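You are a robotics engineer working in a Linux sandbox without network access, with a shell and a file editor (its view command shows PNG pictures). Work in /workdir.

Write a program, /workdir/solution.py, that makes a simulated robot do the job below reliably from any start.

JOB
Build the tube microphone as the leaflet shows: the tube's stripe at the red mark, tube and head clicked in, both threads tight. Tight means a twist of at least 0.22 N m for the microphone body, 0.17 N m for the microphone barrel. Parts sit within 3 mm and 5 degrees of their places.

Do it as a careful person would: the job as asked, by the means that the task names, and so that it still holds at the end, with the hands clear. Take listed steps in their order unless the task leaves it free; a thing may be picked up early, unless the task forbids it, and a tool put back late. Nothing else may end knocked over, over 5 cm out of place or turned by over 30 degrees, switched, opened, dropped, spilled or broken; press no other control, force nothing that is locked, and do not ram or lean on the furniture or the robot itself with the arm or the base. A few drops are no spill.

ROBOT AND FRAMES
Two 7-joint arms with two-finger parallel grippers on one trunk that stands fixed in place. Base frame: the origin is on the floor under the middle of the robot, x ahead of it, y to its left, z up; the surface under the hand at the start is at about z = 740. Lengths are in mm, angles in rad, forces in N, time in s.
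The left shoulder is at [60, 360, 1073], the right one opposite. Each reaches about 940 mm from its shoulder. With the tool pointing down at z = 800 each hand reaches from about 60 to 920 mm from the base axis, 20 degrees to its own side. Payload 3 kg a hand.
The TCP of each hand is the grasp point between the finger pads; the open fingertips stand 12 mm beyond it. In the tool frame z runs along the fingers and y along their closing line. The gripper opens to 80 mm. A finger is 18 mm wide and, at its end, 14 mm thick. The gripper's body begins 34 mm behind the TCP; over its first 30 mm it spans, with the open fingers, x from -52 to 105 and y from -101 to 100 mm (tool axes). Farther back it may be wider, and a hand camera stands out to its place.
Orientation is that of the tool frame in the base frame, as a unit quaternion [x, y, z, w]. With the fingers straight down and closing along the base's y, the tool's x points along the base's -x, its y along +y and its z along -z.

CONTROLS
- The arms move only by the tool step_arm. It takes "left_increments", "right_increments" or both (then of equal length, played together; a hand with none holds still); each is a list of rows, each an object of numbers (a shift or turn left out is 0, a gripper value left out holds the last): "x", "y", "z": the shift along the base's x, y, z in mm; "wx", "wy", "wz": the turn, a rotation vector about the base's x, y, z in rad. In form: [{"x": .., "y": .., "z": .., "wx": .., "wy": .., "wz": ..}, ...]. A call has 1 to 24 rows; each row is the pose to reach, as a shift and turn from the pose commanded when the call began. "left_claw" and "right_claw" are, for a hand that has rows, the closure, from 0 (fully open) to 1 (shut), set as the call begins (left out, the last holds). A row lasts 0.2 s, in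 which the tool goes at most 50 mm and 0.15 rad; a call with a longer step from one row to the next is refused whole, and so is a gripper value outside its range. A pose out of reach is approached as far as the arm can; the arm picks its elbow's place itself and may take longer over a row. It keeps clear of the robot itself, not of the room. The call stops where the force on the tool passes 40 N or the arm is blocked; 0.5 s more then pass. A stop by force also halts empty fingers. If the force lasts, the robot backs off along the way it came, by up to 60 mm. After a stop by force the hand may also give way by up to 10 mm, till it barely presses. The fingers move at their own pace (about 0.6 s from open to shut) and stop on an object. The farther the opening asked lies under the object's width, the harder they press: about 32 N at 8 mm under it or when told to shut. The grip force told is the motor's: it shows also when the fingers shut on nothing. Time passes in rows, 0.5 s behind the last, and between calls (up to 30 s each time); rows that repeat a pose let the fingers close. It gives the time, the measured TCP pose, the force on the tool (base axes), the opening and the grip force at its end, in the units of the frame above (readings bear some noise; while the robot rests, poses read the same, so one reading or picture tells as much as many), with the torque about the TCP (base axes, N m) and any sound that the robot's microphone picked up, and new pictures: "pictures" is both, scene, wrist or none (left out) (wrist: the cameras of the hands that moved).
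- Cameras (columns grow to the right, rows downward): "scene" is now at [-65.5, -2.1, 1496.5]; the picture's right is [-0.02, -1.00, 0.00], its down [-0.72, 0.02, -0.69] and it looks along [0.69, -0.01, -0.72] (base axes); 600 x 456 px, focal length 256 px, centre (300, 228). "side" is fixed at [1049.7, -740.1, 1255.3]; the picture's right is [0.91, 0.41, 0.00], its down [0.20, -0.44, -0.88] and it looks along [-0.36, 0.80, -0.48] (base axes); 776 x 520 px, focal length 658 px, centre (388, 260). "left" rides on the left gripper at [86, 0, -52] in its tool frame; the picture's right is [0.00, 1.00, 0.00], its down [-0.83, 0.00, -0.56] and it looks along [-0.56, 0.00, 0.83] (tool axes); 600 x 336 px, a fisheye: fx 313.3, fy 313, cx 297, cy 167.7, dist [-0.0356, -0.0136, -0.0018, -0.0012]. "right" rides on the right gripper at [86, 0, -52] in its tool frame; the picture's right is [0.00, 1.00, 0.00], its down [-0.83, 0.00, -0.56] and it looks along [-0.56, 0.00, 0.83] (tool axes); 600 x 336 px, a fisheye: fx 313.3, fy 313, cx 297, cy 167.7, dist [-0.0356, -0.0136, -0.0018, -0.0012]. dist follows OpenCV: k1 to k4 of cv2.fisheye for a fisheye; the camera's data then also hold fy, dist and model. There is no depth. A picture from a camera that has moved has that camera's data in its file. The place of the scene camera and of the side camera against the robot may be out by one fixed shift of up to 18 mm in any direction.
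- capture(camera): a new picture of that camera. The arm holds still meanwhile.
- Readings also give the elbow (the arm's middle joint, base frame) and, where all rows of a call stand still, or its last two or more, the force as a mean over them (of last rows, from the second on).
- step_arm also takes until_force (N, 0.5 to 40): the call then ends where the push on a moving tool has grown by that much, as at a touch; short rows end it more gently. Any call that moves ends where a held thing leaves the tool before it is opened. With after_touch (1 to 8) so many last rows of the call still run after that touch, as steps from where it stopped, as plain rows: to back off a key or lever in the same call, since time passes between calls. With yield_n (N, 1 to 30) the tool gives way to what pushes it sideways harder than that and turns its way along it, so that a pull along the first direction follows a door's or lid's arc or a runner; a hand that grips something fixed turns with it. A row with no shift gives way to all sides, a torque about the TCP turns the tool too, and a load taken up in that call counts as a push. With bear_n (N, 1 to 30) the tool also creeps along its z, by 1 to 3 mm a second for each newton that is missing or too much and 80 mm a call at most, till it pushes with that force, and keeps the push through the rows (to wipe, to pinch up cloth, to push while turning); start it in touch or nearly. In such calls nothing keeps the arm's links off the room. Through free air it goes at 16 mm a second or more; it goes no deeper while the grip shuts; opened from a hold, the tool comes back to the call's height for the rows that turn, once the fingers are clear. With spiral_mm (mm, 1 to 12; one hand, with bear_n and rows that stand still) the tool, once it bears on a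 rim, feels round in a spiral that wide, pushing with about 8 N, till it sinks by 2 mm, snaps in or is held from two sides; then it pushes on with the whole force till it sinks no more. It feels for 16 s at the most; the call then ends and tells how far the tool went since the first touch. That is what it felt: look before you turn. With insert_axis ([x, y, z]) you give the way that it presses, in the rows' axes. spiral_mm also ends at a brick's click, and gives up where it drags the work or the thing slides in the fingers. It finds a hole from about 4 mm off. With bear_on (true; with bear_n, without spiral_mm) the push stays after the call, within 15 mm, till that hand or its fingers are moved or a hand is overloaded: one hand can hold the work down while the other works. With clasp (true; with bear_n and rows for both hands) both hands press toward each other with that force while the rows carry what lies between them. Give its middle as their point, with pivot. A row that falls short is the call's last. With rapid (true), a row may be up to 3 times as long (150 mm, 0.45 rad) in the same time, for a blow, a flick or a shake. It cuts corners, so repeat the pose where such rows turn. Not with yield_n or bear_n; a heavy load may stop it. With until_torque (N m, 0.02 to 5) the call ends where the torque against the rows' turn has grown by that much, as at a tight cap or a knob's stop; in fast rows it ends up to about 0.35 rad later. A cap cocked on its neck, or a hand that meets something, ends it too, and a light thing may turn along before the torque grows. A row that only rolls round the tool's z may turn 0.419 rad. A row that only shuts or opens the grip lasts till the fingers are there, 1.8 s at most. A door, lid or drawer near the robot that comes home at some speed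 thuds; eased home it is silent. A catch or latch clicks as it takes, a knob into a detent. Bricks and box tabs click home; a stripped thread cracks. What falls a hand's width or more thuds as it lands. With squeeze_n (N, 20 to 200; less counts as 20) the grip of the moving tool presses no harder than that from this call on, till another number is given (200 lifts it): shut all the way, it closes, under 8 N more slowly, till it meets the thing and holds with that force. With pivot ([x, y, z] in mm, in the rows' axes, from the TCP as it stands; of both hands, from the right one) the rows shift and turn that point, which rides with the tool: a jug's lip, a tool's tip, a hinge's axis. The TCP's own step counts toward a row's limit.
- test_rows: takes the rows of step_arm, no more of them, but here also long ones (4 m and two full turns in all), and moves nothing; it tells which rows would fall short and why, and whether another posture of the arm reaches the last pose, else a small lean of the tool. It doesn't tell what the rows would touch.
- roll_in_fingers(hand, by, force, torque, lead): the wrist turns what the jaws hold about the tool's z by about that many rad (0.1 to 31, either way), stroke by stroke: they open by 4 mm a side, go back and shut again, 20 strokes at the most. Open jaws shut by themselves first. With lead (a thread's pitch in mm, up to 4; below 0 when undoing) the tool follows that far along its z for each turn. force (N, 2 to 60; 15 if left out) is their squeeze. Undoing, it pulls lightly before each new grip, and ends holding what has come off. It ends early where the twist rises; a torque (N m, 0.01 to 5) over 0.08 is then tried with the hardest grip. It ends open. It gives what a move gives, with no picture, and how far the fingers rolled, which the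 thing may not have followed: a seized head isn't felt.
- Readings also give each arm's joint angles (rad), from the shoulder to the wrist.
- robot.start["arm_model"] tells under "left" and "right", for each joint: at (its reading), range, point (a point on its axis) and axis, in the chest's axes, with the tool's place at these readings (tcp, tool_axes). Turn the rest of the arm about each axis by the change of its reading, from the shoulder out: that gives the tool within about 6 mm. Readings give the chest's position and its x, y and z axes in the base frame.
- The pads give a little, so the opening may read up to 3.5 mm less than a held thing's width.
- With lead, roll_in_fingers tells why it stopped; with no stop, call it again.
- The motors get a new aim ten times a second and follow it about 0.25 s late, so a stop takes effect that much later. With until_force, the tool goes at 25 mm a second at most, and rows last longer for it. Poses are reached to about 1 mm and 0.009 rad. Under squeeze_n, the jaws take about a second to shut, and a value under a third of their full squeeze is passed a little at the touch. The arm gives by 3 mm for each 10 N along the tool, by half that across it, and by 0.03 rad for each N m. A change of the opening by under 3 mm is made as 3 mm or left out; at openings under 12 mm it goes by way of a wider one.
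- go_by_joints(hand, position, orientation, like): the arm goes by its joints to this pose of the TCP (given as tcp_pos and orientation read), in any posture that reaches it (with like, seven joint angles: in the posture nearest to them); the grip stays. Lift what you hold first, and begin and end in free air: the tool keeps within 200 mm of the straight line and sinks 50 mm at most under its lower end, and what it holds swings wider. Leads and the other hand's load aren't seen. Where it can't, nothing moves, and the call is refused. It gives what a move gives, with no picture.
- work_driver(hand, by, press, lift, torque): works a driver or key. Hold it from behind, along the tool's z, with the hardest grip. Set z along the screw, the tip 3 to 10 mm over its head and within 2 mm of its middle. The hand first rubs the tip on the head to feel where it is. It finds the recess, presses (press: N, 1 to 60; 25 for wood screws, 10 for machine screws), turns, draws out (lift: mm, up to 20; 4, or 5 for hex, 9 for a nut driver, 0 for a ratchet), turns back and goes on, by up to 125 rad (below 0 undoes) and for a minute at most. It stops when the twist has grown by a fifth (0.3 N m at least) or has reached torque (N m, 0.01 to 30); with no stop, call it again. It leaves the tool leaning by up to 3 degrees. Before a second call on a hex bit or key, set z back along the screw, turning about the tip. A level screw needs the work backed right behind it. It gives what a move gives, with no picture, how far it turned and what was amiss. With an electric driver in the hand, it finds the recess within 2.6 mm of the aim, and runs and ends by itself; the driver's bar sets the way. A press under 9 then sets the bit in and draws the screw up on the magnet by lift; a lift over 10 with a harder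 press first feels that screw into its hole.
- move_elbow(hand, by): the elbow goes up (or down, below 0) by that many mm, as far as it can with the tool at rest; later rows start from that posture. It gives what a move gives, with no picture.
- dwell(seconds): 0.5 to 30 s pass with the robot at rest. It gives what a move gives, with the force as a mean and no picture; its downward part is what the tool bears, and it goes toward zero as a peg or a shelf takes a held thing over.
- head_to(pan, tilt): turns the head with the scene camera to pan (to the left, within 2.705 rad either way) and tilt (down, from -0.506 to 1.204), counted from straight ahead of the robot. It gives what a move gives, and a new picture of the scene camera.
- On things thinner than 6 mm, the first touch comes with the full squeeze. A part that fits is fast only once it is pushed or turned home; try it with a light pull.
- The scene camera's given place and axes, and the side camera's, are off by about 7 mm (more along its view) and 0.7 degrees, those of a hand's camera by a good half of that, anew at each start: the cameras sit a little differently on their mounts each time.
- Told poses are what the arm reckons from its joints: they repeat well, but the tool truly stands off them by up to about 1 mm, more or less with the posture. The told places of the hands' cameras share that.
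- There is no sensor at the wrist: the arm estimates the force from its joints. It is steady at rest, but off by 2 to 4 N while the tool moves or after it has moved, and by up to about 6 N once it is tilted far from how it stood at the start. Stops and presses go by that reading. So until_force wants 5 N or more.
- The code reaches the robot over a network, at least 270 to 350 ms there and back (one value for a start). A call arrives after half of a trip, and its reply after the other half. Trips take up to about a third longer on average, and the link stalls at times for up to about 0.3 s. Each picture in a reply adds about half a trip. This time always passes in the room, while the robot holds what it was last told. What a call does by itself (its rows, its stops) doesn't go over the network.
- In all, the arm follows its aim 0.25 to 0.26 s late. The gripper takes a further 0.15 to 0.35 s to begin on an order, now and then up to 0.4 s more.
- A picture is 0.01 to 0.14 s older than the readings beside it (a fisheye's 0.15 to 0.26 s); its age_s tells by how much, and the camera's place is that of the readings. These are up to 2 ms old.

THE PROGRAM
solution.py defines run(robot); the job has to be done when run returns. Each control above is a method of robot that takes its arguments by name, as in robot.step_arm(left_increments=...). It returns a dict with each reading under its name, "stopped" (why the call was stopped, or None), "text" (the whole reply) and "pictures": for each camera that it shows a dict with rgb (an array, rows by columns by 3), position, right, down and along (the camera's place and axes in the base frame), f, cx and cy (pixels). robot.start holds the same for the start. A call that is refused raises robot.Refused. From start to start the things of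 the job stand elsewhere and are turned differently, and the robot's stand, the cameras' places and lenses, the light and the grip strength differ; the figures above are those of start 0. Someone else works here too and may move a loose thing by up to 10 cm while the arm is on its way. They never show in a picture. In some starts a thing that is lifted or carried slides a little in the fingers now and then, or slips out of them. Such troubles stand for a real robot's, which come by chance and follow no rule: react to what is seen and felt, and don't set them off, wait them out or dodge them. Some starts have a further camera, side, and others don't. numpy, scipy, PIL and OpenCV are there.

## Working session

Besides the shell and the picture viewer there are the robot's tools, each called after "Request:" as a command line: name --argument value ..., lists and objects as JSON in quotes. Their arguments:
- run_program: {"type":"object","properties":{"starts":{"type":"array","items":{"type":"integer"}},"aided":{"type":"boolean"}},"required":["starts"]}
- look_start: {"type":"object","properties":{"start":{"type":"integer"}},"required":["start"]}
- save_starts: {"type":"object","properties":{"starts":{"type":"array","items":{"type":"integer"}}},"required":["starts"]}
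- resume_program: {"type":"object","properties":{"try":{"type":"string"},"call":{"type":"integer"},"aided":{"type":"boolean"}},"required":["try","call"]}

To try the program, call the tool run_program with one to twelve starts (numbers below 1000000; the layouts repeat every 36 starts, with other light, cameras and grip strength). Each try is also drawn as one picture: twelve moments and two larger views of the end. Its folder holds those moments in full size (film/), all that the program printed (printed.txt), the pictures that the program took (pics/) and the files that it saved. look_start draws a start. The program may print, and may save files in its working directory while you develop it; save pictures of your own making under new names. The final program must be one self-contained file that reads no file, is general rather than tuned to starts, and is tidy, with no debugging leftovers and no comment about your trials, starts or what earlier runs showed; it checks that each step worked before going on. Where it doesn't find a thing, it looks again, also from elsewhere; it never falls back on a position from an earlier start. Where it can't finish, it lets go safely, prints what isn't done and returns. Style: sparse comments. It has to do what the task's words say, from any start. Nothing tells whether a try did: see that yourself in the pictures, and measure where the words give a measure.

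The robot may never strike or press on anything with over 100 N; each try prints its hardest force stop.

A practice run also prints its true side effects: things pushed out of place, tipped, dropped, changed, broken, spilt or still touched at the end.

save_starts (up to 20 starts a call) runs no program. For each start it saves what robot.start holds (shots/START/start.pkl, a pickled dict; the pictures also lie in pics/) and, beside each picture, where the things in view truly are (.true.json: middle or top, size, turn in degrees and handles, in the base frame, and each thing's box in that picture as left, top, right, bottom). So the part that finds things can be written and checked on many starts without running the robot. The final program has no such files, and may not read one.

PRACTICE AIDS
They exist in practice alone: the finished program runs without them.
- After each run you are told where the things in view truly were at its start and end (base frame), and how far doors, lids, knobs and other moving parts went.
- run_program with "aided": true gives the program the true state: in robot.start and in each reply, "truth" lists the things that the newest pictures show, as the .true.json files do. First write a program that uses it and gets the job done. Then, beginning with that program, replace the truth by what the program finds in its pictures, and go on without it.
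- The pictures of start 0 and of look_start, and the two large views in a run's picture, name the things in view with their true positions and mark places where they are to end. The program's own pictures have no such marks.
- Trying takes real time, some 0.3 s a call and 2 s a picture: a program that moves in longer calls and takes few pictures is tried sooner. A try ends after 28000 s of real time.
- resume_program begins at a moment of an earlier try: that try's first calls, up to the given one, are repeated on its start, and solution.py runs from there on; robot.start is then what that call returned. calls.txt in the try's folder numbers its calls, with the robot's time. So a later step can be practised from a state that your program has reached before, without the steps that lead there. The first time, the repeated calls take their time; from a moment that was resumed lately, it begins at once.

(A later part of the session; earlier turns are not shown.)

```bash
cd /workdir/dev; cat d_parts.py e_find.py
```

```text
# ---------------------------------------------------------------- the parts
# Each has z along its axis as built.

STUD, SLOT = shift(-30.2, 0, 19), shift(52.5, 0, 38)
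BOARD = shift(y=-96) @ spin(X, -np.pi / 6)
PIN_HOLES = [(8.75 * np.cos(a), 8.75 * np.sin(a), 48, 1.5) for a in (np.arange(8) + 0.5) * np.pi / 4]
SHAPES = {
    "foot": Group(painted("black", Box((-85.3, 85.3), (-55, 55), (0, 16.3))),
                  painted("black", Plain(np.eye(4), Box((-80, 80), (-50, 50), (0, 19)))),
                  painted("steel", Placed(STUD, Cone(0, 25, 5, rims=(1,)))),
                  painted("steel", Placed(SLOT, Box((-9, 9), (-13, 13), (-19, 0)))),
                  Placed(SLOT, Drawing([rectangle((-3, 3), (-7.2, 7.2), 0)]))),
    "washer": Group(painted("black", Cone(0, 14, 21.5)), Drawing(circles=[(0, 0, 14, 5.5)])),
    "body": Group(painted("white", Plain(np.eye(4), Cone(0, 6, 25))), Cone(0, 26.6, 26.3),
                  painted("brass", Cone(26.6, 32.3, 22.4, rims=(0,))), painted("white", Cone(32.3, 48, 19.8)),
                  Drawing([rectangle((11.4, 20), (-1.4, 1.4), 48)], [*PIN_HOLES, (0, 0, 0, 5)])),
    "tube": Group(Cone(-14, 0, 3.6, rims=(0,)), painted("brown", Cone(0, 16, 16.4)),
                  Cone(16, 44, 13.4, rims=(), clear=True), painted("steel", Plain(np.eye(4), Cone(16, 46, 10))),
                  Plain(np.eye(4), Ball(44, 14)), Dome(46, 10.9)),
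    "ring": Group(painted("red", Cone(0, 12, 19.5, bore=13.5))),
    "barrel": Group(Cone(0, 4, 26.2, bore=22.5), painted("white", Cone(4, 82, 26.2, rims=(1,))),
                    Cone(82, 86, 26.2, rims=(1,)), painted("white", Cone(86, 94.5, 26.2, 23.5, rims=())),
                    Cone(94.5, 99, 23.5, 13, rims=()), Cone(99, 104, 12.1), Drawing(circles=[(0, 0, 104, 6.3)])),
    "head": Group(painted("steel", Ball(0, 24.6)), Cone(-5.2, 5.2, 25), painted("steel", Cone(-36.4, -21, 11.6)),
                  painted("brass", Cone(-46.4, -36.4, 5.9, rims=(0,)))),
    "shield": Group(painted("black", Placed(shift(z=180) @ spin(Y, np.pi / 2),
                                            Group(Cone(-4.9, 4.9, 40, bore=35), Cone(-1, 1, 35, rims=())))),
                    painted("black", Box((-6.3, 6.3), (-6.3, 6.3), (85, 123))), Cone(19.5, 140, 3.6, rims=()),
                    Box((-9, 9), (-11.2, 11.2), (18, 19.5)), Plain(np.eye(4), Box((-2, 2), (-6, 6), (0, 18)))),
    "rack": Group(painted("wood", Box((-85, 85), (-25, 25), (0, 20))), Box((-106, 106), (-11, 11), (0, 2)),
                  Drawing(circles=[(0, 0, 20, 6)])),
    "leaflet": Group(painted("white", Placed(BOARD, Box((-210, 210), (0, 4), (0, 304)))),
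                     Plain(shift(y=97) @ spin(X, 0.155), Box((-210, 210), (-8, 0), (0, 266)))),
}
FITTINGS = Group(*SHAPES["foot"].solids[2:])
EXTENT = {"foot": 105, "washer": 26, "body": 56, "tube": 62, "ring": 24, "barrel": 110, "head": 52, "shield": 225,
          "rack": 108, "leaflet": 340}
ROUND = ("washer", "body", "tube", "ring", "barrel", "head")
MIDDLE = {"tube": 8, "barrel": 48, "body": 24, "shield": 170}
SLACK = {"leaflet": 10, "shield": 12}


def lying(height, degrees):
    return shift(z=height) @ spin(Y, np.radians(degrees))


UPRIGHT = np.eye(4)
ENDS = np.array([UPRIGHT, spin(Z, np.pi)])
# The ways a thing can rest on the table, the usual one first.
RESTS = {"leaflet": [UPRIGHT], "rack": [UPRIGHT], "foot": [UPRIGHT], "ring": [UPRIGHT], "barrel": [lying(26, 90), UPRIGHT],
         "body": [UPRIGHT, lying(26, 90), lying(48, 180)], "tube": [lying(18, 96)], "head": [lying(25, tilt) for tilt in (90, 66, 125, 160)],
         "washer": [UPRIGHT], "shield": [lying(9, 91) @ shift(z=-170) @ shift(x=3)]}


def bulk(name):
    """Small balls that line a part."""
    span = np.arange(-220, 221, 10)
    points = np.stack(np.meshgrid(span, span, span + 5), -1).reshape(-1, 3)
    points = points[abs(SHAPES[name].distance(points) + 3) < 5]
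    return np.c_[points, np.full(len(points), 5)]


BULK = {name: bulk(name) for name in (*ROUND, "foot", "shield")}


# ---------------------------------------------------------------- finding things by their colours

# Middle and spread of brightness, redness and blueness, as logarithms against the lit mat.
COLOURS = {
    "mat": ((-0.2, 0.0, 0.02), (0.6, 0.07, 0.08)),
    "black": ((-0.7, 0.22, 0.06), (0.45, 0.08, 0.09)),
    "steel": ((-0.1, 0.2, 0.14), (0.75, 0.11, 0.12)),
    "white": ((0.35, 0.24, 0.2), (0.45, 0.09, 0.13)),
    "brass": ((-0.2, 0.33, -0.25), (0.6, 0.14, 0.2)),
    "brown": ((-0.5, 0.47, -0.02), (0.5, 0.15, 0.1)),
    "red": ((-0.4, 1.0, -0.02), (0.7, 0.33, 0.2)),
    "wood": ((0.1, 0.38, -0.07), (0.45, 0.09, 0.09)),
}
TONES = np.array([[1 / 3, 1, 0.073], [1 / 3, -1, -0.927], [1 / 3, 0, 1.073]], np.float32)
CELL = 4.0


def mat_colour(views):
    logs = np.concatenate([view.logs.reshape(-1, 3) for view in views])
    green = logs @ (-1, 2, -1)
    return np.median(logs[green > np.percentile(green, 70)], axis=0)


def likeness(view, colour):
    middle, spread = np.array(COLOURS[colour], np.float32)
    misfit = ((((view.logs - view.cast) @ TONES - middle) / spread) ** 2).sum(-1)
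    return 1 / (1 + (misfit / 2.2) ** 2)


def light_at(view, place):
    """The mat's colour in the light around this place."""
    tones = (sample(view.logs, view.project(circle(45, TABLE, 2)[0] + (*place[:2], 0))) - view.cast) @ TONES
    green = np.linalg.norm(tones[:, 1:], axis=1) < 0.12
    return view.cast + (min(np.median(tones[green, 0]) + 0.2, 0) if green.sum() > 10 else 0)


def uncovered(view, things):
    """A picture that is 1 where neither the things nor the hand are seen."""
    mask = view.within(np.indices(view.size).T).astype(np.float32).copy()
    for T, shape in [*things, *view.blockers]:
        for solid in shape.solids:
            points = put(inv(view.T) @ T, solid.outline(put(inv(T), view.eye), 6)[0])
            points = points[points[:, 2] > 5]
            if len(points) > 2:
                cv2.fillConvexPoly(mask, cv2.convexHull(view.pixels(points).round().astype(np.int32)), 0)
    return mask


def stencil(name, rest):
    """Points by colour on the top of a resting thing, and on the mat around it."""
    step = EXTENT[name] / 22
    span = np.arange(-26, 27) * step
    ys = span[span < -20] if name == "leaflet" else span  # the leaflet hides what is behind it
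    grid = np.stack(np.meshgrid(span, ys, np.arange(rest[2, 3] + EXTENT[name], 0, -step / 2), indexing="ij"), -1)
    distances = np.array([solid.distance(put(inv(rest), grid)) for solid in SHAPES[name].solids])
    inside = distances.min(0) < step / 4
    covered = inside.any(2).astype(np.uint8)
    i, j = np.nonzero(covered)
    k = inside.argmax(2)[i, j]
    colours = np.array([getattr(solid, "colour", "") for solid in SHAPES[name].solids])[distances[:, i, j, k].argmin(0)]
    marks = {colour: grid[i, j, k][colours == colour] for colour in sorted(set(colours) - {""})}
    away = cv2.distanceTransform(1 - covered, cv2.DIST_L2, 5) * step
    marks["mat"] = grid[:, :, -1][abs(away - 6 - step) <= step / 2]
    random = np.random.default_rng(0)
    return {colour: random.permutation(points)[:40] for colour, points in marks.items()}


class Search:
    """Looks for one thing in some views, leaving out what the others cover."""

    def __init__(self, name, views, others):
        self.name, self.views, self.others = name, views, others
        self.masks, self.pictures = [uncovered(view, others) for view in views], {}

    def presence(self, colour, points):
        if colour not in self.pictures:
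            self.pictures[colour] = [np.dstack([likeness(view, colour) * mask, mask])
                                     for view, mask in zip(self.views, self.masks)]
        total = sum(sample(picture, view.project(points)) for view, picture in zip(self.views, self.pictures[colour]))
        return (total[..., 0] + (0.12 if colour == "mat" else 0.01)) / (total[..., 1] + 0.2)

    def match(self, T):
        """How well the colours agree with the thing resting at this pose."""
        base = shift(*T[:2, 3], TABLE)
        marks = {colour: put(base, points) for colour, points in stencil(self.name, inv(base) @ T).items()}
        if len(self.views) == 1:
            marks = {colour: points[seen(points + 2 * Z, self.views[0].eye, [(T, SHAPES[self.name])])]
                     for colour, points in marks.items()}
        shares = [self.presence(colour, points).mean() for colour, points in marks.items() if len(points)]
        return np.prod(shares) ** (1 / len(shares))

    def guesses(self, rest, low, high):
        margin = int(1.25 * EXTENT[self.name] / CELL) + 1
        xs, ys = (np.arange(a - margin * CELL, b + margin * CELL, CELL) for a, b in zip(low, high))
        ground = np.stack(np.meshgrid(xs, ys, [TABLE], indexing="ij"), -1)[:, :, 0]
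        nx, ny, storey = len(xs) - 2 * margin, len(ys) - 2 * margin, max(6, EXTENT[self.name] / 14)
        headings = np.linspace(0, 2 * np.pi, 1 if self.name in ROUND and abs(rest[2, 2]) > 0.99 else 48, endpoint=False)
        marks, scores = stencil(self.name, rest), np.ones((len(headings), nx, ny), np.float32)
        for colour, points in marks.items():
            levels = np.round(points[:, 2] / storey)
            layers = {level: self.presence(colour, ground + level * storey * Z) for level in set(levels)}
            for score, heading in zip(scores, headings):
                cells = np.round(put(spin(Z, heading), points)[:, :2] / CELL).astype(int).clip(-margin, margin) + margin
                score *= sum(layers[level][i:i + nx, j:j + ny] for (i, j), level in zip(cells, levels)) / len(points)
        for _ in range(4):
            k, i, j = np.unravel_index(scores.argmax(), scores.shape)
            place = shift(xs[i + margin], ys[j + margin], TABLE)
            yield scores[k, i, j] ** (1 / len(marks)), place @ spin(Z, headings[k]) @ rest
            scores[abs(wrap(headings - headings[k])) < 0.7, max(i - 7, 0):i + 8, max(j - 7, 0):j + 8] = 0

    def pivot(self, T):
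        return pose(put(T, MIDDLE.get(self.name, 0) * Z), turn(Z * bearing(T[:, 2])))

    def settle(self, T):
        """The pose near T that fits the edges, and its quality."""
        rise, tilt = (0.01, 1e-4) if abs(T[2, 2]) > 0.99 else (0.7, 0.25 if self.name == "head" else 0.01)
        T, share = fit(SHAPES[self.name], T, self.views, (4, 4, rise, 1e-4, tilt, 0.15), self.pivot(T), self.others)
        match = self.match(T) * (self.name != "head" or T[2, 2] < 0.5)  # else its stem would be in the table
        return T, np.sqrt(match * share * (share if len(self.views) == 1 else match))  # close up, edges tell more

    def best(self, low=(280, -680), high=(1020, 680)):
        guesses = sorted((guess for rest in RESTS[self.name] for guess in self.guesses(rest, low, high)),
                         key=lambda guess: -guess[0])
        results = [self.settle(T) for score, T in guesses[:6] if score > 0.75 * guesses[0][0]]
        for count in (12, 2):
            T = max(results, key=second)[0]
            swings = np.linspace(0, 2 * np.pi, count if abs(T[2, 2]) < 0.99 else 1, endpoint=False)
            results += [self.settle(self.pivot(T) @ spin(Z, swing) @ inv(self.pivot(T)) @ T) for swing in swings]
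        T, quality = max(results, key=second)
        if self.name == "foot":  # only the edges of its small fittings tell one end from the other
            T = max(T @ ENDS, key=lambda T: fit(FITTINGS, T, self.views, (1, 1, 0.01, 1e-4, 1e-4, 0.01), others=self.others)[1])
        return T, quality


# ---------------------------------------------------------------- the cameras' mounts

def pads(opening):
    corners = np.array([(9, 2, 9), (9, 9.4, 9.1), (9, 9.5, -5.2), (-9, 8.9, -5.7), (-9, 0.5, -5.7), (-9, 0.5, 0.8)])
    corners[:, 1] += opening / 2
    return Group(Drawing([corners, corners * (1, -1, 1)]))


def rough_mount(views):
    """The shift of a hand's camera that lays the outline of the dark finger pads on the pictures."""
    points, tangents = pads(views[0].opening).outline(None, 1.5)
    shifts = np.stack(np.meshgrid(*[np.arange(-12, 12.1, 0.75)] * 3), -1).reshape(-1, 1, 3)
    ahead, along = (views[0].pixels(put(inv(CAMERA), p)) for p in (points, points + 0.1 * tangents))
    inward = unit(along - ahead) @ [[0, 1], [-1, 0]] * np.sign(points[:, 1:2])
    uv = views[0].pixels(put(inv(CAMERA), points) - shifts)
    grey = np.mean([view.logs.mean(-1) for view in views], axis=0)
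    steps = sample(grey, uv - 2 * inward) - sample(grey, uv + 2 * inward)
    return pose(shifts[np.clip(steps, -0.3, 0.6).mean(1).argmax(), 0])


def find_mount(views, things=()):
    """Sets the mount of a hand's camera from its open pads, and from upright things given as (pose, shape)."""
    bare = [View(view.picture, rough_mount(views) if not things else view.mount) for view in views[:2]]
    sightings = [[pads(view.opening), view.tool, [0.01] * 3 + [1e-4] * 3, [same]] for view, same in zip(views, bare)]
    sightings += [[shape, T, (5, 5, 0.01, 1e-4, 1e-4, 0.1), views] for T, shape in things]
    mount = calibrate(sightings, (5, 4, 3, 2, 2))
    for view in views:
        view.mount = mount
    return mount
```

```bash
cd /workdir/dev; cat f_arm.py g_rig.py
```

```text
# ---------------------------------------------------------------- the arms

LINKS = np.array([(0, 0, 0), (0, 0, 0), (0, 0, 316), (82.5, 0, 0), (-82.5, 0, 384), (0, 0, 0), (-88, 0, 107)])
CAMERA = pose((86.3, 0, -51.3), turn(Y * -0.597) @ turn(Z * np.pi / 2))
DOWN = spin(Y, np.pi)
STRETCH = 0.55  # the elbow is straight a little under this angle

# Balls (link, x, y, z, radius) that cover the right arm with room to spare; the left one is its mirror image.
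ARM_BALLS = np.array([
    (2, 0, 0, -150, 80), (2, 30, 0, -50, 85), (3, 0, 35, 0, 78), (3, 0, -35, 0, 78), (3, -82, 0, 85, 78),
    (4, 0, 0, -230, 74), (4, 0, 45, -170, 68), (4, 0, 80, -115, 55), (4, 0, 80, -60, 58), (4, 0, 75, 0, 68),
    (5, 0, 0, 0, 64), (5, -44, 0, 0, 60), (5, -88, 0, -45, 56), (5, -88, 0, 0, 56), (5, -88, 0, 45, 55),
    (6, 0, 0, -28, 54), (6, 0, 62, -26, 40), (6, 0, -62, -26, 40)])


def lattice(xs, ys, zs, radius):
    return np.array([(x, y, z, radius) for x in xs for y in ys for z in zs], float)


PALM_BALLS = np.vstack([
    lattice((-20, 0, 20), np.linspace(-94, 94, 11), (-42,), 9),
    lattice((-14, 14), np.linspace(-86, 86, 7), (-64, -88), 19),
    lattice((-47,), (-13, 13), (-41, -67), 6),
    lattice((80, 96), (-9, 9), (-52, -72), 10), lattice((55,), (0,), (-80,), 12)])
OUTER_BALLS = np.vstack([lattice((0,), np.linspace(-80, 80, 5), (-66,), 32), [(88, 0, -64, 24), (-32, 0, -56, 22)]])
FINGER = np.vstack([lattice((-6, 6), (3, 11), (9, -3), 3), lattice((-4, 4), (14,), (-15,), 7),
                    lattice((-4, 4), (19,), (-27,), 8)])


def hand_balls(opening):
    finger = FINGER + (0, opening / 2, 0, 0)
    return np.vstack([PALM_BALLS, finger, finger * (1, -1, 1, 1)])


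def hand_solid(opening):
    half = opening / 2
    fingers = [Box((-11, 11), sorted((s * (half - 1), s * (half + thick))), zs)
               for s in (-1, 1) for thick, zs in ((16, (-12, 14)), (28, (-36, -10)))]
    return Group(Box((-30, 30), (-102, 102), (-100, -34)), *fingers)


class Arm:
    """Kinematics, for many postures at once."""

    def __init__(self, name, start):
        model = start["arm_model"][name]
        self.name, self.side = name, 1 if name == "left" else -1
        self.shoulder = np.add(start["chest position"], model["point"][0])
        self.low, self.high = np.array(model["range"]).T
        self.low[3], self.middle = STRETCH, (self.low[6] + self.high[6]) / 2
        self.axes = np.array([-self.side * Z, Y] * 3 + [-self.side * Z])

    def frames(self, Q):
        """The frames of the seven links and of the tool."""
        Q = np.reshape(Q, (-1, 7))
        steps = np.tile(np.eye(4), (len(Q), 8, 1, 1))
        steps[:, :7, :3, :3] = turn((Q[..., None] * self.axes).reshape(-1, 3)).reshape(-1, 7, 3, 3)
        steps[:, :, :3, 3] = np.vstack([self.shoulder, LINKS[1:], 100 * Z])
        for k in range(1, 8):
            steps[:, k] = steps[:, k - 1] @ steps[:, k]
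        return steps

    def tool(self, q):
        return self.frames(q)[0, 7]

    def solve(self, goals, Q, rounds):
        """Moves the postures to the goals by least joint motion, as the robot does. Also tells which got there."""
        Q = np.array(Q, float).reshape(-1, 7)
        goals = np.broadcast_to(goals, (len(Q), 4, 4))
        todo = np.arange(len(Q))
        for _ in range(rounds + 1):
            F = self.frames(Q[todo])
            tip = F[:, 7, :3, 3]
            error = np.c_[(goals[todo, :3, 3] - tip) / 300, rotvec(goals[todo, :3, :3] @ F[:, 7, :3, :3].mT)]
            off = np.linalg.norm(error, axis=1) > 1e-3
            todo, F, tip, error = todo[off], F[off], tip[off], error[off]
            if not len(todo):
                break
            axes = np.einsum("nkij,kj->nki", F[:, :7, :3, :3], self.axes)
            JT = np.concatenate([np.cross(axes, tip[:, None] - F[:, :7, :3, 3]) / 300, axes], 2)
            step = (JT @ np.linalg.solve(JT.mT @ JT + 3e-4 * np.eye(6), error[..., None]))[..., 0]
            Q[todo] += step / np.maximum(1, abs(step).max(1, keepdims=True) / 0.5)
            Q[:, :6] = np.clip(Q[:, :6], self.low[:6], self.high[:6])
        reached = np.ones(len(Q), bool)
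        reached[todo] = False
        return Q, reached

    def postures(self, goals):
        """Postures with the elbow up, out and in that reach the goals, and the goal that each reaches."""
        swings = np.array([0.0, 0.6, 1.1, 1.5, -0.5, -0.9])
        offset = goals[:, :3, 3] - 207 * goals[:, :3, 2] - self.shoulder
        near = np.flatnonzero(np.linalg.norm(offset, axis=1) < 810)
        index, swing = np.repeat(near, len(swings)), np.tile(swings, len(near))
        if not len(index):
            return np.zeros((0, 7)), index
        Q = np.tile([0, 0.4, 0, 2.0, 0, 0.9, 0], (len(index), 1))
        Q[:, 0] = -self.side * bearing(offset[index].T) - 0.75 * swing
        Q[:, 1:6] += np.c_[0.6 * swing ** 2, swing, 0 * swing, -swing, 0.3 * swing ** 2]
        twist = self.frames(Q)[:, 7, :3, :3].mT @ goals[index, :3, :3]
        Q[:, 6] = -self.side * np.arctan2(twist[:, 1, 0] - twist[:, 0, 1], twist[:, 0, 0] + twist[:, 1, 1])
        Q, reached = self.solve(goals[index], Q, 20)
        Q[:, 6] = self.middle + wrap(Q[:, 6] - self.middle)
        return Q[reached], index[reached]

    def ease(self, Q):
        return np.minimum(Q - self.low, self.high - Q).min(-1)

    def balls(self, Q, in_hand):
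        """Centres and radii of the arm's balls, followed by the ones given in the tool frame."""
        F = self.frames(Q)
        link = F[:, ARM_BALLS[:, 0].astype(int)]
        local = ARM_BALLS[:, 1:4] * (1, -self.side, 1)
        arm = np.einsum("nkij,kj->nki", link[..., :3, :3], local) + link[..., :3, 3]
        hand = in_hand[:, :3] @ F[:, 7, :3, :3].mT + F[:, 7, None, :3, 3]
        return np.concatenate([arm, hand], 1), np.r_[ARM_BALLS[:, 4], in_hand[:, 3]]


# ---------------------------------------------------------------- planning and moving

TRUNK = Box((-300, 150), (-460, 460), (0, 1150))
SELF = (ARM_BALLS[:, 0] == 4) & (ARM_BALLS[:, 3] < -50)
LET_SLIP = "left the tool"  # a move also ends with these words when the part has only stirred in the fingers


class Rig:
    """The robot with what it knows of the table."""

    def __init__(self, robot):
        self.robot, self.reading = robot, dict(robot.start)
        self.arms = {hand: Arm(hand, robot.start) for hand in HANDS}
        self.mounts = {hand: np.eye(4) for hand in HANDS}
        self.bias = {hand: np.zeros(3) for hand in HANDS}
        self.at = {hand: self.told(hand) for hand in HANDS}
        self.casts = dict.fromkeys(HANDS)
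        self.things, self.built, self.fences = {}, ["foot"], []
        self.held = {}  # hand: (part, its pose in the tool frame)
        self.widths, self.snapped = {}, False
        self.caution = 1.0  # share of the usual berth that the arms keep
        self.random, self.whim = np.random.default_rng(0), 0.0  # whim makes a second try differ from the first

    def call(self, control, **arguments):
        try:
            reply = getattr(self.robot, control)(**arguments)
        except self.robot.Refused as refusal:
            raise Refusal(f"{control} was refused: {refusal}") from None
        self.reading.update(reply)
        sounds = re.findall("snap|pop", " ".join(re.findall("heard:.*", reply["text"])))
        self.snapped = sounds[-1] == "snap" if sounds else self.snapped
        return reply

    def told(self, hand):
        axes = Rotation.from_quat(self.reading[f"{hand}_orientation"]).as_matrix()
        return pose(self.reading[f"{hand}_tcp_pos"] + self.bias[hand], axes)

    def joints(self, hand):
        return np.array(self.reading[f"{hand}_joint angles"])

    def opening(self, hand):
        return self.reading[f"{hand}_grip_width"]

    def look(self, hand):
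        view = View(self.call("capture", camera=hand)["pictures"][hand], self.mounts[hand])
        self.at[hand] = view.tool = view.told @ inv(CAMERA)
        self.bias[hand] = view.tool[:3, 3] - self.reading[f"{hand}_tcp_pos"]
        view.hand, view.opening, view.cast = hand, self.opening(hand), self.casts[hand]
        view.blockers = [(view.tool, hand_solid(view.opening))]
        return view

    def clearance(self, hand, Q, opening, load=None, floor=TABLE, skip=(), partner=None):
        """Least distance of the arm, the hand and its load from everything else, for each posture."""
        in_hand = hand_balls(opening)
        n, palm, fingers = np.cumsum([len(ARM_BALLS), len(PALM_BALLS), 2 * len(FINGER)])
        if load:
            name, grip = load
            in_hand = np.vstack([in_hand, np.c_[put(grip, BULK[name][:, :3]), BULK[name][:, 3]]])
        centres, radii = self.arms[hand].balls(Q, in_hand)
        radii[n:palm] += 2
        room = centres[..., 2] - radii - floor
        room[:, palm:] += 1
        room[:, fingers:] += 10
        radii[:n] *= 0.85 + 0.15 * self.caution

        other, things = OTHER[hand], dict(self.things)
        if other in self.held and other not in skip:
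            things[self.held[other][0]] = self.at[other] @ self.held[other][1]
        for name, T in things.items():
            if name not in skip:
                near = np.linalg.norm(centres - T[:3, 3], axis=-1) - radii < EXTENT[name] + 30
                found = SHAPES[name].distance(put(inv(T), centres[near])) - self.caution * SLACK.get(name, 0)
                room[near] = np.minimum(room[near], found - np.broadcast_to(radii, near.shape)[near])
        for box in self.fences:
            room = np.minimum(room, box.distance(centres) - radii)

        if other not in skip:
            others, sizes = self.arms[other].balls(self.joints(other) if partner is None else partner, OUTER_BALLS)
            for centre, size in zip(others[0], sizes):
                if (abs(centre - centres[:, :n]).max(-1) < 330).any():
                    room = np.minimum(room, np.linalg.norm(centres - centre, axis=-1) - radii - size)
        room[:, 9:] = np.minimum(room[:, 9:], TRUNK.distance(centres[:, 9:]) - radii[9:])
        for k in np.flatnonzero(SELF):
            own = np.linalg.norm(centres[:, n:] - centres[:, k, None], axis=-1) - radii[n:] - radii[k]
            room[:, n:] = np.minimum(room[:, n:], own)
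        return room.min(1)

    def plan(self, hand, paths, opening, load=None, from_here=False, **options):
        """Rates straight-line paths of the tool, and gives the best posture to begin each in."""
        arm, paths = self.arms[hand], np.array(paths)
        first, index = arm.postures(paths[:, 0])
        if from_here:
            first, index = np.tile(self.joints(hand), (len(paths), 1)), np.arange(len(paths))
        Q, ease, room = first, np.full(len(first), 0.4), np.full(len(first), 20.0)
        for k in range(paths.shape[1]):
            if len(Q):
                Q, reached = arm.solve(paths[index, k], Q, 8)
                ease = np.minimum(ease, arm.ease(Q))
                keep = reached & (ease > 0.03 + 0.03 * self.caution)
                if keep.any():
                    room[keep] = np.minimum(room[keep], self.clearance(hand, Q[keep], opening, load, **options))
                keep &= room > 0
                first, index, Q, ease, room = (a[keep] for a in (first, index, Q, ease, room))
        merit = (np.sqrt(ease / 0.4) + np.sqrt(room / 20) - 0.1 * abs(first[:, 4])
                 - 0.03 * abs(first - self.joints(hand)).max(1) + self.random.uniform(0, self.whim, len(first)))
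        scores, postures = np.full(len(paths), -np.inf), np.zeros((len(paths), 7))
        order = np.argsort(merit)
        scores[index[order]], postures[index[order]] = merit[order], first[order]
        return scores, postures

    def lifts(self, hand, q, room):
        """Postures higher and higher over q, that keep off things and off the end of the arm's reach."""
        arm, chain = self.arms[hand], [q]
        ways = np.vstack([(0, 0, 50), circle(20, 45, 15)[0], circle(45, 35, 35)[0]])
        while len(chain) < 10 and arm.tool(chain[-1])[2, 3] < 1130:
            Q, reached = arm.solve(np.array([moved(arm.tool(chain[-1]), way) for way in ways]), [chain[-1]] * len(ways), 10)
            least = np.min([room(Q + share * (chain[-1] - Q)) for share in (0, 0.25, 0.5, 0.75)], axis=0)
            good = reached & (arm.ease(Q) > 0.03) & (least > min(room(chain[-1])[0] - 2, 3))
            if not good.any():
                break
            chain.append(Q[np.argmax(np.where(good, np.minimum(room(Q), 22) + 0.2 * ways[:, 2], -np.inf))])
        return chain

    def route(self, hand, goal):
        """Postures that lead to the goal clear of everything, as low as may be."""
        arm = self.arms[hand]
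        room = lambda Q: self.clearance(hand, Q, self.opening(hand), self.held.get(hand), TABLE + 30)
        free = lambda a, b: room(line(a, b, 0.03)).min() > min(room([a, b]).min() - 2, 15)
        ups, downs = (self.lifts(hand, end, room) for end in (self.joints(hand), goal))
        pairs = sorted(np.ndindex(len(ups), len(downs)), key=lambda pair: sum(pair) + max(pair))
        stops = next((ups[:i + 1] + downs[j::-1] for i, j in pairs
                      if room([ups[i], downs[j]]).min() > 8 and free(ups[i], downs[j])), None)
        for _ in range(200 if stops is None else 0):
            via = np.clip((ups[-1] + downs[-1]) / 2 + self.random.normal(0, 0.5, 7), arm.low + 0.1, arm.high - 0.1)
            if room(via)[0] > 20 and free(ups[-1], via) and free(via, downs[-1]):
                stops = [*ups, via, *downs[::-1]]
                break
        if stops is None:
            raise Trouble(f"there is no clear way for the {hand} arm")
        for k in range(len(stops) - 2, 0, -1):
            if between(*np.diff([arm.tool(q)[:3, 3] for q in stops[k - 1:k + 2]], axis=0) + 1e-6) < 0.1 and free(*stops[k - 1:k + 2:2]):
                del stops[k]
        return stops[1:]

    def slack(self, hand):
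        return self.reading[f"{hand}_finger_force"] < 0.5

    def check_grip(self, hand):
        if hand in self.held and (self.slack(hand) or self.opening(hand) < self.widths[hand] - 4):
            raise Trouble(f"the {self.held.pop(hand)[0]} has slipped out of the fingers")

    def hop(self, hand, q, splits=2):
        T = self.arms[hand].tool(q)
        try:
            stopped = self.call("go_by_joints", hand=hand, position=T[:3, 3].tolist(), like=q.tolist(),
                                orientation=Rotation.from_matrix(T[:3, :3]).as_quat().tolist())["stopped"]
        except Refusal:
            if not splits:
                return self.glide(hand, T)
            self.hop(hand, (self.joints(hand) + q) / 2, splits - 1)
            return self.hop(hand, q, splits - 1)
        self.at[hand] = self.told(hand)
        self.check_grip(hand)
        if splits and LET_SLIP in str(stopped):
            self.hop(hand, q, splits - 1)
        elif stopped:
            raise Trouble(stopped)

    def swing(self, hand, goal):
        """Moves the joints evenly to a posture."""
        hops = int(np.ceil((abs(goal - self.joints(hand)) / ([0.9] * 6 + [2.5]) - 0.01).max()))
        for q in np.linspace(self.joints(hand), goal, hops + 1)[1:]:
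            self.hop(hand, q)

    def travel(self, hand, goal):
        for stop in self.route(hand, goal):
            self.swing(hand, stop)

    def go(self, hand, paths, costs=0.0, **options):
        """Travels to the beginning of the best of these paths, and tells which it is."""
        scores, postures = self.plan(hand, paths, self.opening(hand), self.held.get(hand), **options)
        best = np.argmax(scores - costs)
        if scores[best] == -np.inf:
            raise Trouble(f"the {hand} arm can't get there")
        self.travel(hand, postures[best])
        return best

    def step(self, hand, goal, speed=120, rest=0, **options):
        """One straight move of the tool. Tells why it was stopped, if it was."""
        for _ in range(3):
            here = self.at[hand]
            way = np.r_[goal[:3, 3] - here[:3, 3], rotvec(goal[:3, :3] @ here[:3, :3].T)]
            count = max(np.linalg.norm(way[:3]) / (0.2 * speed), np.linalg.norm(way[3:]) / 0.12, 1)
            count = min(int(np.ceil(count)), 24 - rest)
            rows = [dict(zip(("x", "y", "z", "wx", "wy", "wz"), (way * min(1, (k + 1) / count)).tolist()))
                    for k in range(count + rest)]
            stopped = self.call("step_arm", **{f"{hand}_increments": rows}, **options)["stopped"]
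            self.at[hand] = self.told(hand) if stopped or "bear_n" in options else goal
            self.check_grip(hand)
            if LET_SLIP not in str(stopped):
                break
        return stopped

    def glide(self, hand, goal, speed=120):
        """Moves the tool in a straight line through free air."""
        for _ in range(3):
            stopped = self.step(hand, goal, speed)
            if stopped:
                raise Trouble(stopped)
            if gap(self.told(hand), goal) < 3:
                return
            self.at[hand] = self.told(hand)
        raise Trouble(f"the {hand} arm fell short")

    def jaws(self, hand, opening, squeeze=200):
        if abs(self.opening(hand) - opening) > 1:
            claw = {f"{hand}_claw": float(np.clip(1 - opening / 80, 0, 1))}
            self.step(hand, self.at[hand], rest=2, squeeze_n=squeeze, **claw)

    def park(self, hand):
        side = self.arms[hand].side
        spot = shift(400, 520 * side, 1130)
        if gap(self.at[hand], spot) > 20:
            self.go(hand, [[spot @ spin(Z, side * yaw) @ DOWN] for yaw in (0.4, -1.2, -2.4)])
```

```bash
cd /workdir/dev; cat h_scout.py j_site.py
```

```text
# ---------------------------------------------------------------- keeping track of the things

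STATIONS = (((430, 340), (430, 40), (730, 40), (730, 340)), ((580, 480), (380, 190), (590, 190), (800, 190)))
YAWS = np.linspace(0, 2 * np.pi, 24, endpoint=False)
LOOSE = ("ring", "barrel", "body", "tube", "head", "washer")
RACKED = shift(-62, 0, 2)
STANDING = (4, 4, 0.1, 0.003, 0.003, 0.02)


def grasp(height, yaw=0.0, lean=0.0):
    """A tool pose in a part's frame. It leans about the closing line; -pi/2 puts the camera by the lower end."""
    return spin(Z, yaw) @ shift(z=height) @ DOWN @ spin(Y, lean)


def backed(T, *distances):
    return [T @ shift(z=-distance) for distance in distances]


def aim(eye, target, right):
    """The tool pose that puts the hand's camera at the eye, looking at the target."""
    z = unit(np.subtract(target, eye))
    x = unit(right - z * (right @ z))
    return pose(eye, np.c_[x, np.cross(z, x), z]) @ inv(CAMERA)


def rolled_like(T, model):
    """The pose turned about its own z to lie nearest to the model."""
    twist = T[:3, :3].T @ model[:3, :3]
    return T @ spin(Z, np.arctan2(twist[1, 0] - twist[0, 1], twist[0, 0] + twist[1, 1]))


class Scout(Rig):
    def known(self, *but):
        return [(T, SHAPES[name]) for name, T in self.things.items() if name not in but]

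    def room(self, points, *but):
        """Distance of the points from the nearest thing."""
        return np.min([shape.distance(put(inv(T), points)) for T, shape in self.known(*but)], axis=0)

    def note(self, name, T, quality, doubt):
        if quality > doubt:
            self.things[name] = T
        return quality > doubt

    def empty_hands(self):
        return [hand for hand in HANDS if hand not in self.held]

    def overview(self, stations):
        """Pictures of the whole table from both hands, taken high above it."""
        views = []
        for hand in self.empty_hands():
            self.park(OTHER[hand])
            for x, y in stations:
                eye = np.array([x, y * self.arms[hand].side, 1160.0])
                near = x < 600
                self.go(hand, [[aim(eye, (x + 90 if near else x - 10, 0.94 * eye[1], TABLE), Y if near else -Y)]])
                views.append(self.look(hand))
            if self.casts[hand] is None:
                own = views[-len(stations):]
                self.casts[hand], self.mounts[hand] = mat_colour(own), find_mount(own)
                for view in own:
                    view.cast = self.casts[hand]
        return views

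    def find(self, names):
        """Finds these things anew, from more places if need be. Gives the pictures."""
        views, last = [], {name: self.things[name] for name in names if name in self.things and name != "shield"}
        for stations, doubt in zip(STATIONS, (0.3, 0.2)):
            views += self.overview(stations)
            self.things = {name: T for name, T in self.things.items() if name not in names}
            for name in last:
                self.note(name, *Search(name, views, self.known()).settle(last[name]), 0.4)
            for name in names:
                if name == "shield" and "rack" in self.things:
                    racked = [fit(SHAPES[name], T, views, STANDING) for T in self.things["rack"] @ ENDS @ RACKED]
                    self.note(name, *max(racked, key=second), doubt + 0.05)
                if name not in self.things:
                    self.note(name, *Search(name, views, self.known()).best(), doubt + 0.1 * (name == "shield"))
            if all(name in self.things for name in names):
                break
        return views

    def study_tube(self):
        """From afar its glass hardly shows, nor so which way it lies."""
        if "tube" in self.things:
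            self.spot("tube", self.peer(put(self.things["tube"], 15 * Z), distance=110))

    def survey(self):
        for hand in HANDS:
            self.jaws(hand, 80)
            self.glide(hand, moved(self.at[hand], max(1110 - self.at[hand][2, 3], 0) * Z))
        views = self.find(("leaflet", "rack", "shield", "foot", *LOOSE))
        for name in ("leaflet", "rack", "foot"):
            if name not in self.things:
                raise Trouble(f"the {name} isn't to be seen")
        upright = [(T, SHAPES[name]) for name, T in self.things.items()
                   if name in ("foot", "rack", "ring", "body", "washer") and T[2, 2] > 0.99]
        for hand in HANDS:
            self.mounts[hand] = find_mount([view for view in views if view.hand == hand], upright)
        self.fence_off(Search("foot", views, self.known()))
        self.study_tube()

    def fence_off(self, search):
        """Keeps the arms out of what lies beyond the sides of the mat."""
        for side in (-1, 1):
            ys = side * np.arange(380, 800, 10)
            ground = np.stack(np.meshgrid(np.arange(450, 900, 15), ys, [TABLE], indexing="ij"), -1)[:, :, 0]
            beyond = ys[np.median(search.presence("mat", ground), axis=0) < 0.2]
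            if len(beyond):
                self.fences.append(Box((200, 1300), sorted((beyond[0] + 10 * side, 1500 * side)), (0, 1010)))

    def peer(self, point, distance=90):
        """A close picture of a point, from the hand that gets there best."""
        slants = [(yaw, lean) for yaw in YAWS[::2] for lean in (0, -0.3, 0.3, -0.6)]
        paths = [backed(shift(*point) @ grasp(0, *slant), distance) for slant in slants]
        costs = np.abs(slants)[:, 1]
        hand = max(self.empty_hands(), key=lambda hand: (self.plan(hand, paths, 80, skip=(OTHER[hand],))[0] - costs).max())
        self.park(OTHER[hand])
        self.go(hand, paths, costs)
        return self.look(hand)

    def sight_work(self, view, others=(), pivot=STUD, doubt=0.35):
        """Moves the foot, and what is built on it, to where the picture shows them."""
        foot, others = self.things["foot"], [*others, *self.known(*self.built)]
        work = Group(*[Placed(inv(foot) @ self.things[name], solid) for name in self.built for solid in SHAPES[name].solids])
        frame = shift(*foot[:2, 3], TABLE) @ spin(Z, bearing(foot[:, 0])) @ pivot
        settle = lambda yaw, *freedom: fit(work, frame @ spin(Z, yaw) @ inv(pivot), [view], freedom, frame, others)
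        T, share = settle(0, 3, 3, 0.3, 1e-4, 1e-4, 0.02)
        if share < 0.55:
            other = max((settle(yaw, 5, 5, 0.3, 1e-4, 1e-4, 0.12) for yaw in np.arange(-2, 3) / 4), key=second)
            T, share = other if other[1] > max(share + 0.1, 0.55) else (T, share)
        if share < doubt:
            raise FootMoved("the foot isn't where it was")
        for name in self.built:
            self.things[name] = T @ inv(foot) @ self.things[name]

    def spot(self, name, view):
        """Looks for a part on the table near its last place. Tells whether it is there."""
        last = self.things[name]
        view.cast = light_at(view, last[:3, 3])
        search = Search(name, [view], self.known(name))
        T, quality = search.settle(last)
        for radius, doubt in ((40, 0.45), (130, 0.3)):
            if quality < doubt:
                other = search.best(last[:2, 3] - radius, last[:2, 3] + radius)
                T, quality = other if other[1] > quality + 0.1 else (T, quality)
        return self.note(name, T, quality, 0.25)


# ---------------------------------------------------------------- choosing where to build

# What each part sits on, where, and how far above that it enters.
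SEATS = {"washer": ("foot", STUD, 25), "body": ("foot", STUD @ shift(z=14), 11), "tube": ("body", shift(z=48), 14),
         "ring": ("tube", shift(z=16), 42), "barrel": ("body", shift(z=26), 80), "head": ("barrel", shift(z=140.4), 10),
         "shield": ("foot", SLOT @ shift(z=-18), 18)}
SOLE = lattice(np.linspace(-85, 85, 9), np.linspace(-55, 55, 6), (8,), 0)[:, :3]
MAT = Box((330, 900), (-380, 380), (0, 2 * TABLE))


def soles(poses):
    return SOLE @ poses[:, :3, :3].mT + poses[:, None, :3, 3]


def foot_grasps(handle, height, width, closing):
    return [Grasp(handle @ grasp(height + 5 * abs(lean), closing + flip, lean), width, 1.5 * abs(lean))
            for flip in (0, np.pi) for lean in (0, -0.25, 0.25, -0.5, 0.5)]


def swivel(x, angle):
    return shift(x) @ spin(Z, angle) @ shift(-x)


# The heavy foot slips unless it is dragged along the fingers' closing line: lengthwise, or sideways, which swivels it.
Drag = namedtuple("Drag", "grasps stride cost")
DRAGS = [*(Drag(foot_grasps(SLOT, -4, 26, 0), swivel(-72, angle), 0.2) for angle in (-0.15, 0.15)),
         *(Drag(foot_grasps(SLOT, -4, 18, np.pi / 2), shift(length), 0.2) for length in (-18, 18)),
         *(Drag(foot_grasps(STUD, 14, 10, 0), swivel(122, angle), 0.35) for angle in (-0.12, 0.12)),
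         Drag(foot_grasps(STUD, 14, 10, np.pi / 2), shift(-18), 0.3)]
Leg = namedtuple("Leg", "drag way")
LIFT = 3  # keeps the foot's edge from digging in


class Planner(Hands):
    def seat(self, name):
        base, offset, _ = SEATS[name]
        return self.things[base] @ offset

    def users(self, name, least=0.5, judge=np.min):
        """The hands that reach the seat of this part well enough, judged over all the ways they may be turned."""
        def rate(hand, base, yaws, heights):
            paths = [[self.things["foot"] @ base @ grasp(height, yaw) for height in heights] for yaw in yaws]
            return self.plan(hand, paths, 80, skip=(OTHER[hand], "foot", name, *LOOSE))[0]

        if name == "shield":
            return [hand for hand in HANDS if rate(hand, SLOT, YAWS[6::12], (260, 195)).max() > least + 0.5]
        return [hand for hand in HANDS if judge(rate(hand, STUD, YAWS[::2], (245, 120, 15))) > least]

    def beyond(self, hand, points):
        return np.clip(np.hypot(*(points - self.arms[hand].shoulder).T[:2]) - 740, 0, 60)

    def detours(self, foot):
        """How many parts would have to be moved before they can be used, with the foot at this pose."""
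        kept, self.things = self.things, {**self.things, "foot": foot}
        users = self.users("body", 1)
        setters = users and self.users("shield", 1)
        if setters:
            shield = self.best_grasp("shield", setters)
            count = int(shield.grasp.width == SIDE_GRIP["shield"][1]) if shield else 3
            for name in SEATS:
                if name in LOOSE and name in kept and not self.best_grasp(name, users):
                    count += 4 if gap(kept[name], foot) < 250 and not self.spare_grasp(name) else 1
                self.things[name] = self.seat(name)
        else:  # of no use, but nearer is a step on the way
            count = 20 + min(self.beyond(hand, (foot @ STUD)[:3, 3]) for hand in HANDS) / 20
        self.things = kept
        return count

    def foot_way(self, start, drag, strides=12):
        """The poses that a drag takes the foot through, as far as it stays on the mat and clear of everything."""
        way = start @ np.array([np.linalg.matrix_power(drag.stride, k) for k in range(strides + 1)])
        room = np.minimum(self.room(soles(way), "foot"), -MAT.distance(soles(way))).min(1)
        return way[np.logical_and.accumulate(room > min(room[0] - 1, 4 + 10 * self.caution))]

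    def foot_legs(self, start):
        ways = [Leg(drag, self.foot_way(start, drag)) for drag in DRAGS]
        return [Leg(drag, way[:end + 1]) for drag, way in ways for end in range(1, len(way))]

    def foot_grasp(self, drag, way):
        options, opening = [], drag.grasps[0].width + PLAY
        paths = [[*backed(way[0] @ g.pose, 80, 0), *way[2::2] @ g.pose, *backed(way[-1] @ g.pose, 0, 60)] for g in drag.grasps]
        for hand in HANDS:
            scores, postures = self.plan(hand, paths, opening, skip=(OTHER[hand], "foot"))
            options += [(Choice(hand, g, opening, q), score - g.cost)
                        for score, g, q in zip(scores, drag.grasps, postures) if score > -np.inf]
        return max(options, key=second)[0] if options else None

    def foot_courses(self):
        """Courses of one or two legs that end at different sites, the likeliest first, each with its cost."""
        firsts = [leg for leg in self.foot_legs(self.things["foot"]) if self.foot_grasp(*leg)]
        courses = [[leg] for leg in firsts] + [[leg, then] for leg in firsts for then in self.foot_legs(leg.way[-1])]
        if not courses:
            return
        costs = np.array([sum(drag.cost + 0.01 * len(way) for drag, way in course) for course in courses])
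        sites = np.array([course[-1].way[-1] for course in courses])
        studs, slots = (sites @ STUD)[:, :3, 3], (sites @ SLOT)[:, :3, 3]
        merit = (np.minimum(self.room(soles(sites), "foot").min(1), 40) + 0.6 * np.minimum(self.room(studs, "foot"), 150)
                 - sum(self.beyond(hand, studs) for hand in HANDS)
                 - self.beyond("left" if self.things["rack"][1, 3] > 0 else "right", slots))
        for thrift in (20, 60, 150) * 12:
            k = np.argmax(merit - thrift * costs)
            apart = np.linalg.norm(sites[:, :3, 3] - sites[k, :3, 3], axis=1) + 40 * (1 - sites[:, :3, 0] @ sites[k, :3, 0])
            if merit[k] > -np.inf and self.foot_grasp(*courses[k][-1]):
                merit[apart < 25] = -np.inf
                yield courses[k], costs[k]
            else:
                merit[apart < 10] = -np.inf

    def foot_course(self):
        """The legs that bring the foot to a better site, if there is one."""
        self.caution = 1.0
        needed = sum(name in self.things and not self.best_grasp(name, HANDS) for name in LOOSE)
        least, best = self.detours(self.things["foot"]), []
        for self.caution, enough in ((1.0, needed), (0.5, needed + 3)):
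            for course, cost in self.foot_courses() if least > enough else ():
                cost += self.detours(course[-1].way[-1]) if cost + needed < least else np.inf
                if cost < least:
                    least, best = cost, course
        return best

    def drag_foot(self, drag, strides):
        self.caution = 0.3  # less than the course was planned with
        choice = self.foot_grasp(drag, self.foot_way(self.things["foot"], drag, strides))
        if not choice or not self.pick("foot", choice):
            return False
        hand, G = choice.hand, choice.grasp.pose
        self.things["foot"] = self.at[hand] @ inv(G)
        try:
            for T in self.foot_way(self.things["foot"], drag, strides):
                stopped = self.step(hand, moved(T @ G, LIFT * Z), 40)
                self.things["foot"] = moved(self.at[hand], -LIFT * Z) @ inv(G)
                if stopped:
                    raise Trouble(stopped)
        finally:
            self.held.pop(hand, None)
            self.jaws(hand, choice.opening)
            self.let_go(hand)
        self.sight_work(self.look(hand), pivot=shift(*G[:3, 3]), doubt=0.5)
        return True

    def place_foot(self):
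        """Brings the foot to where the hands can build on it."""
        for _ in range(5):
            course = self.foot_course()
            if not course:
                return
            self.empty()
            all(self.drag_foot(drag, len(way) - 1) for drag, way in course)
```

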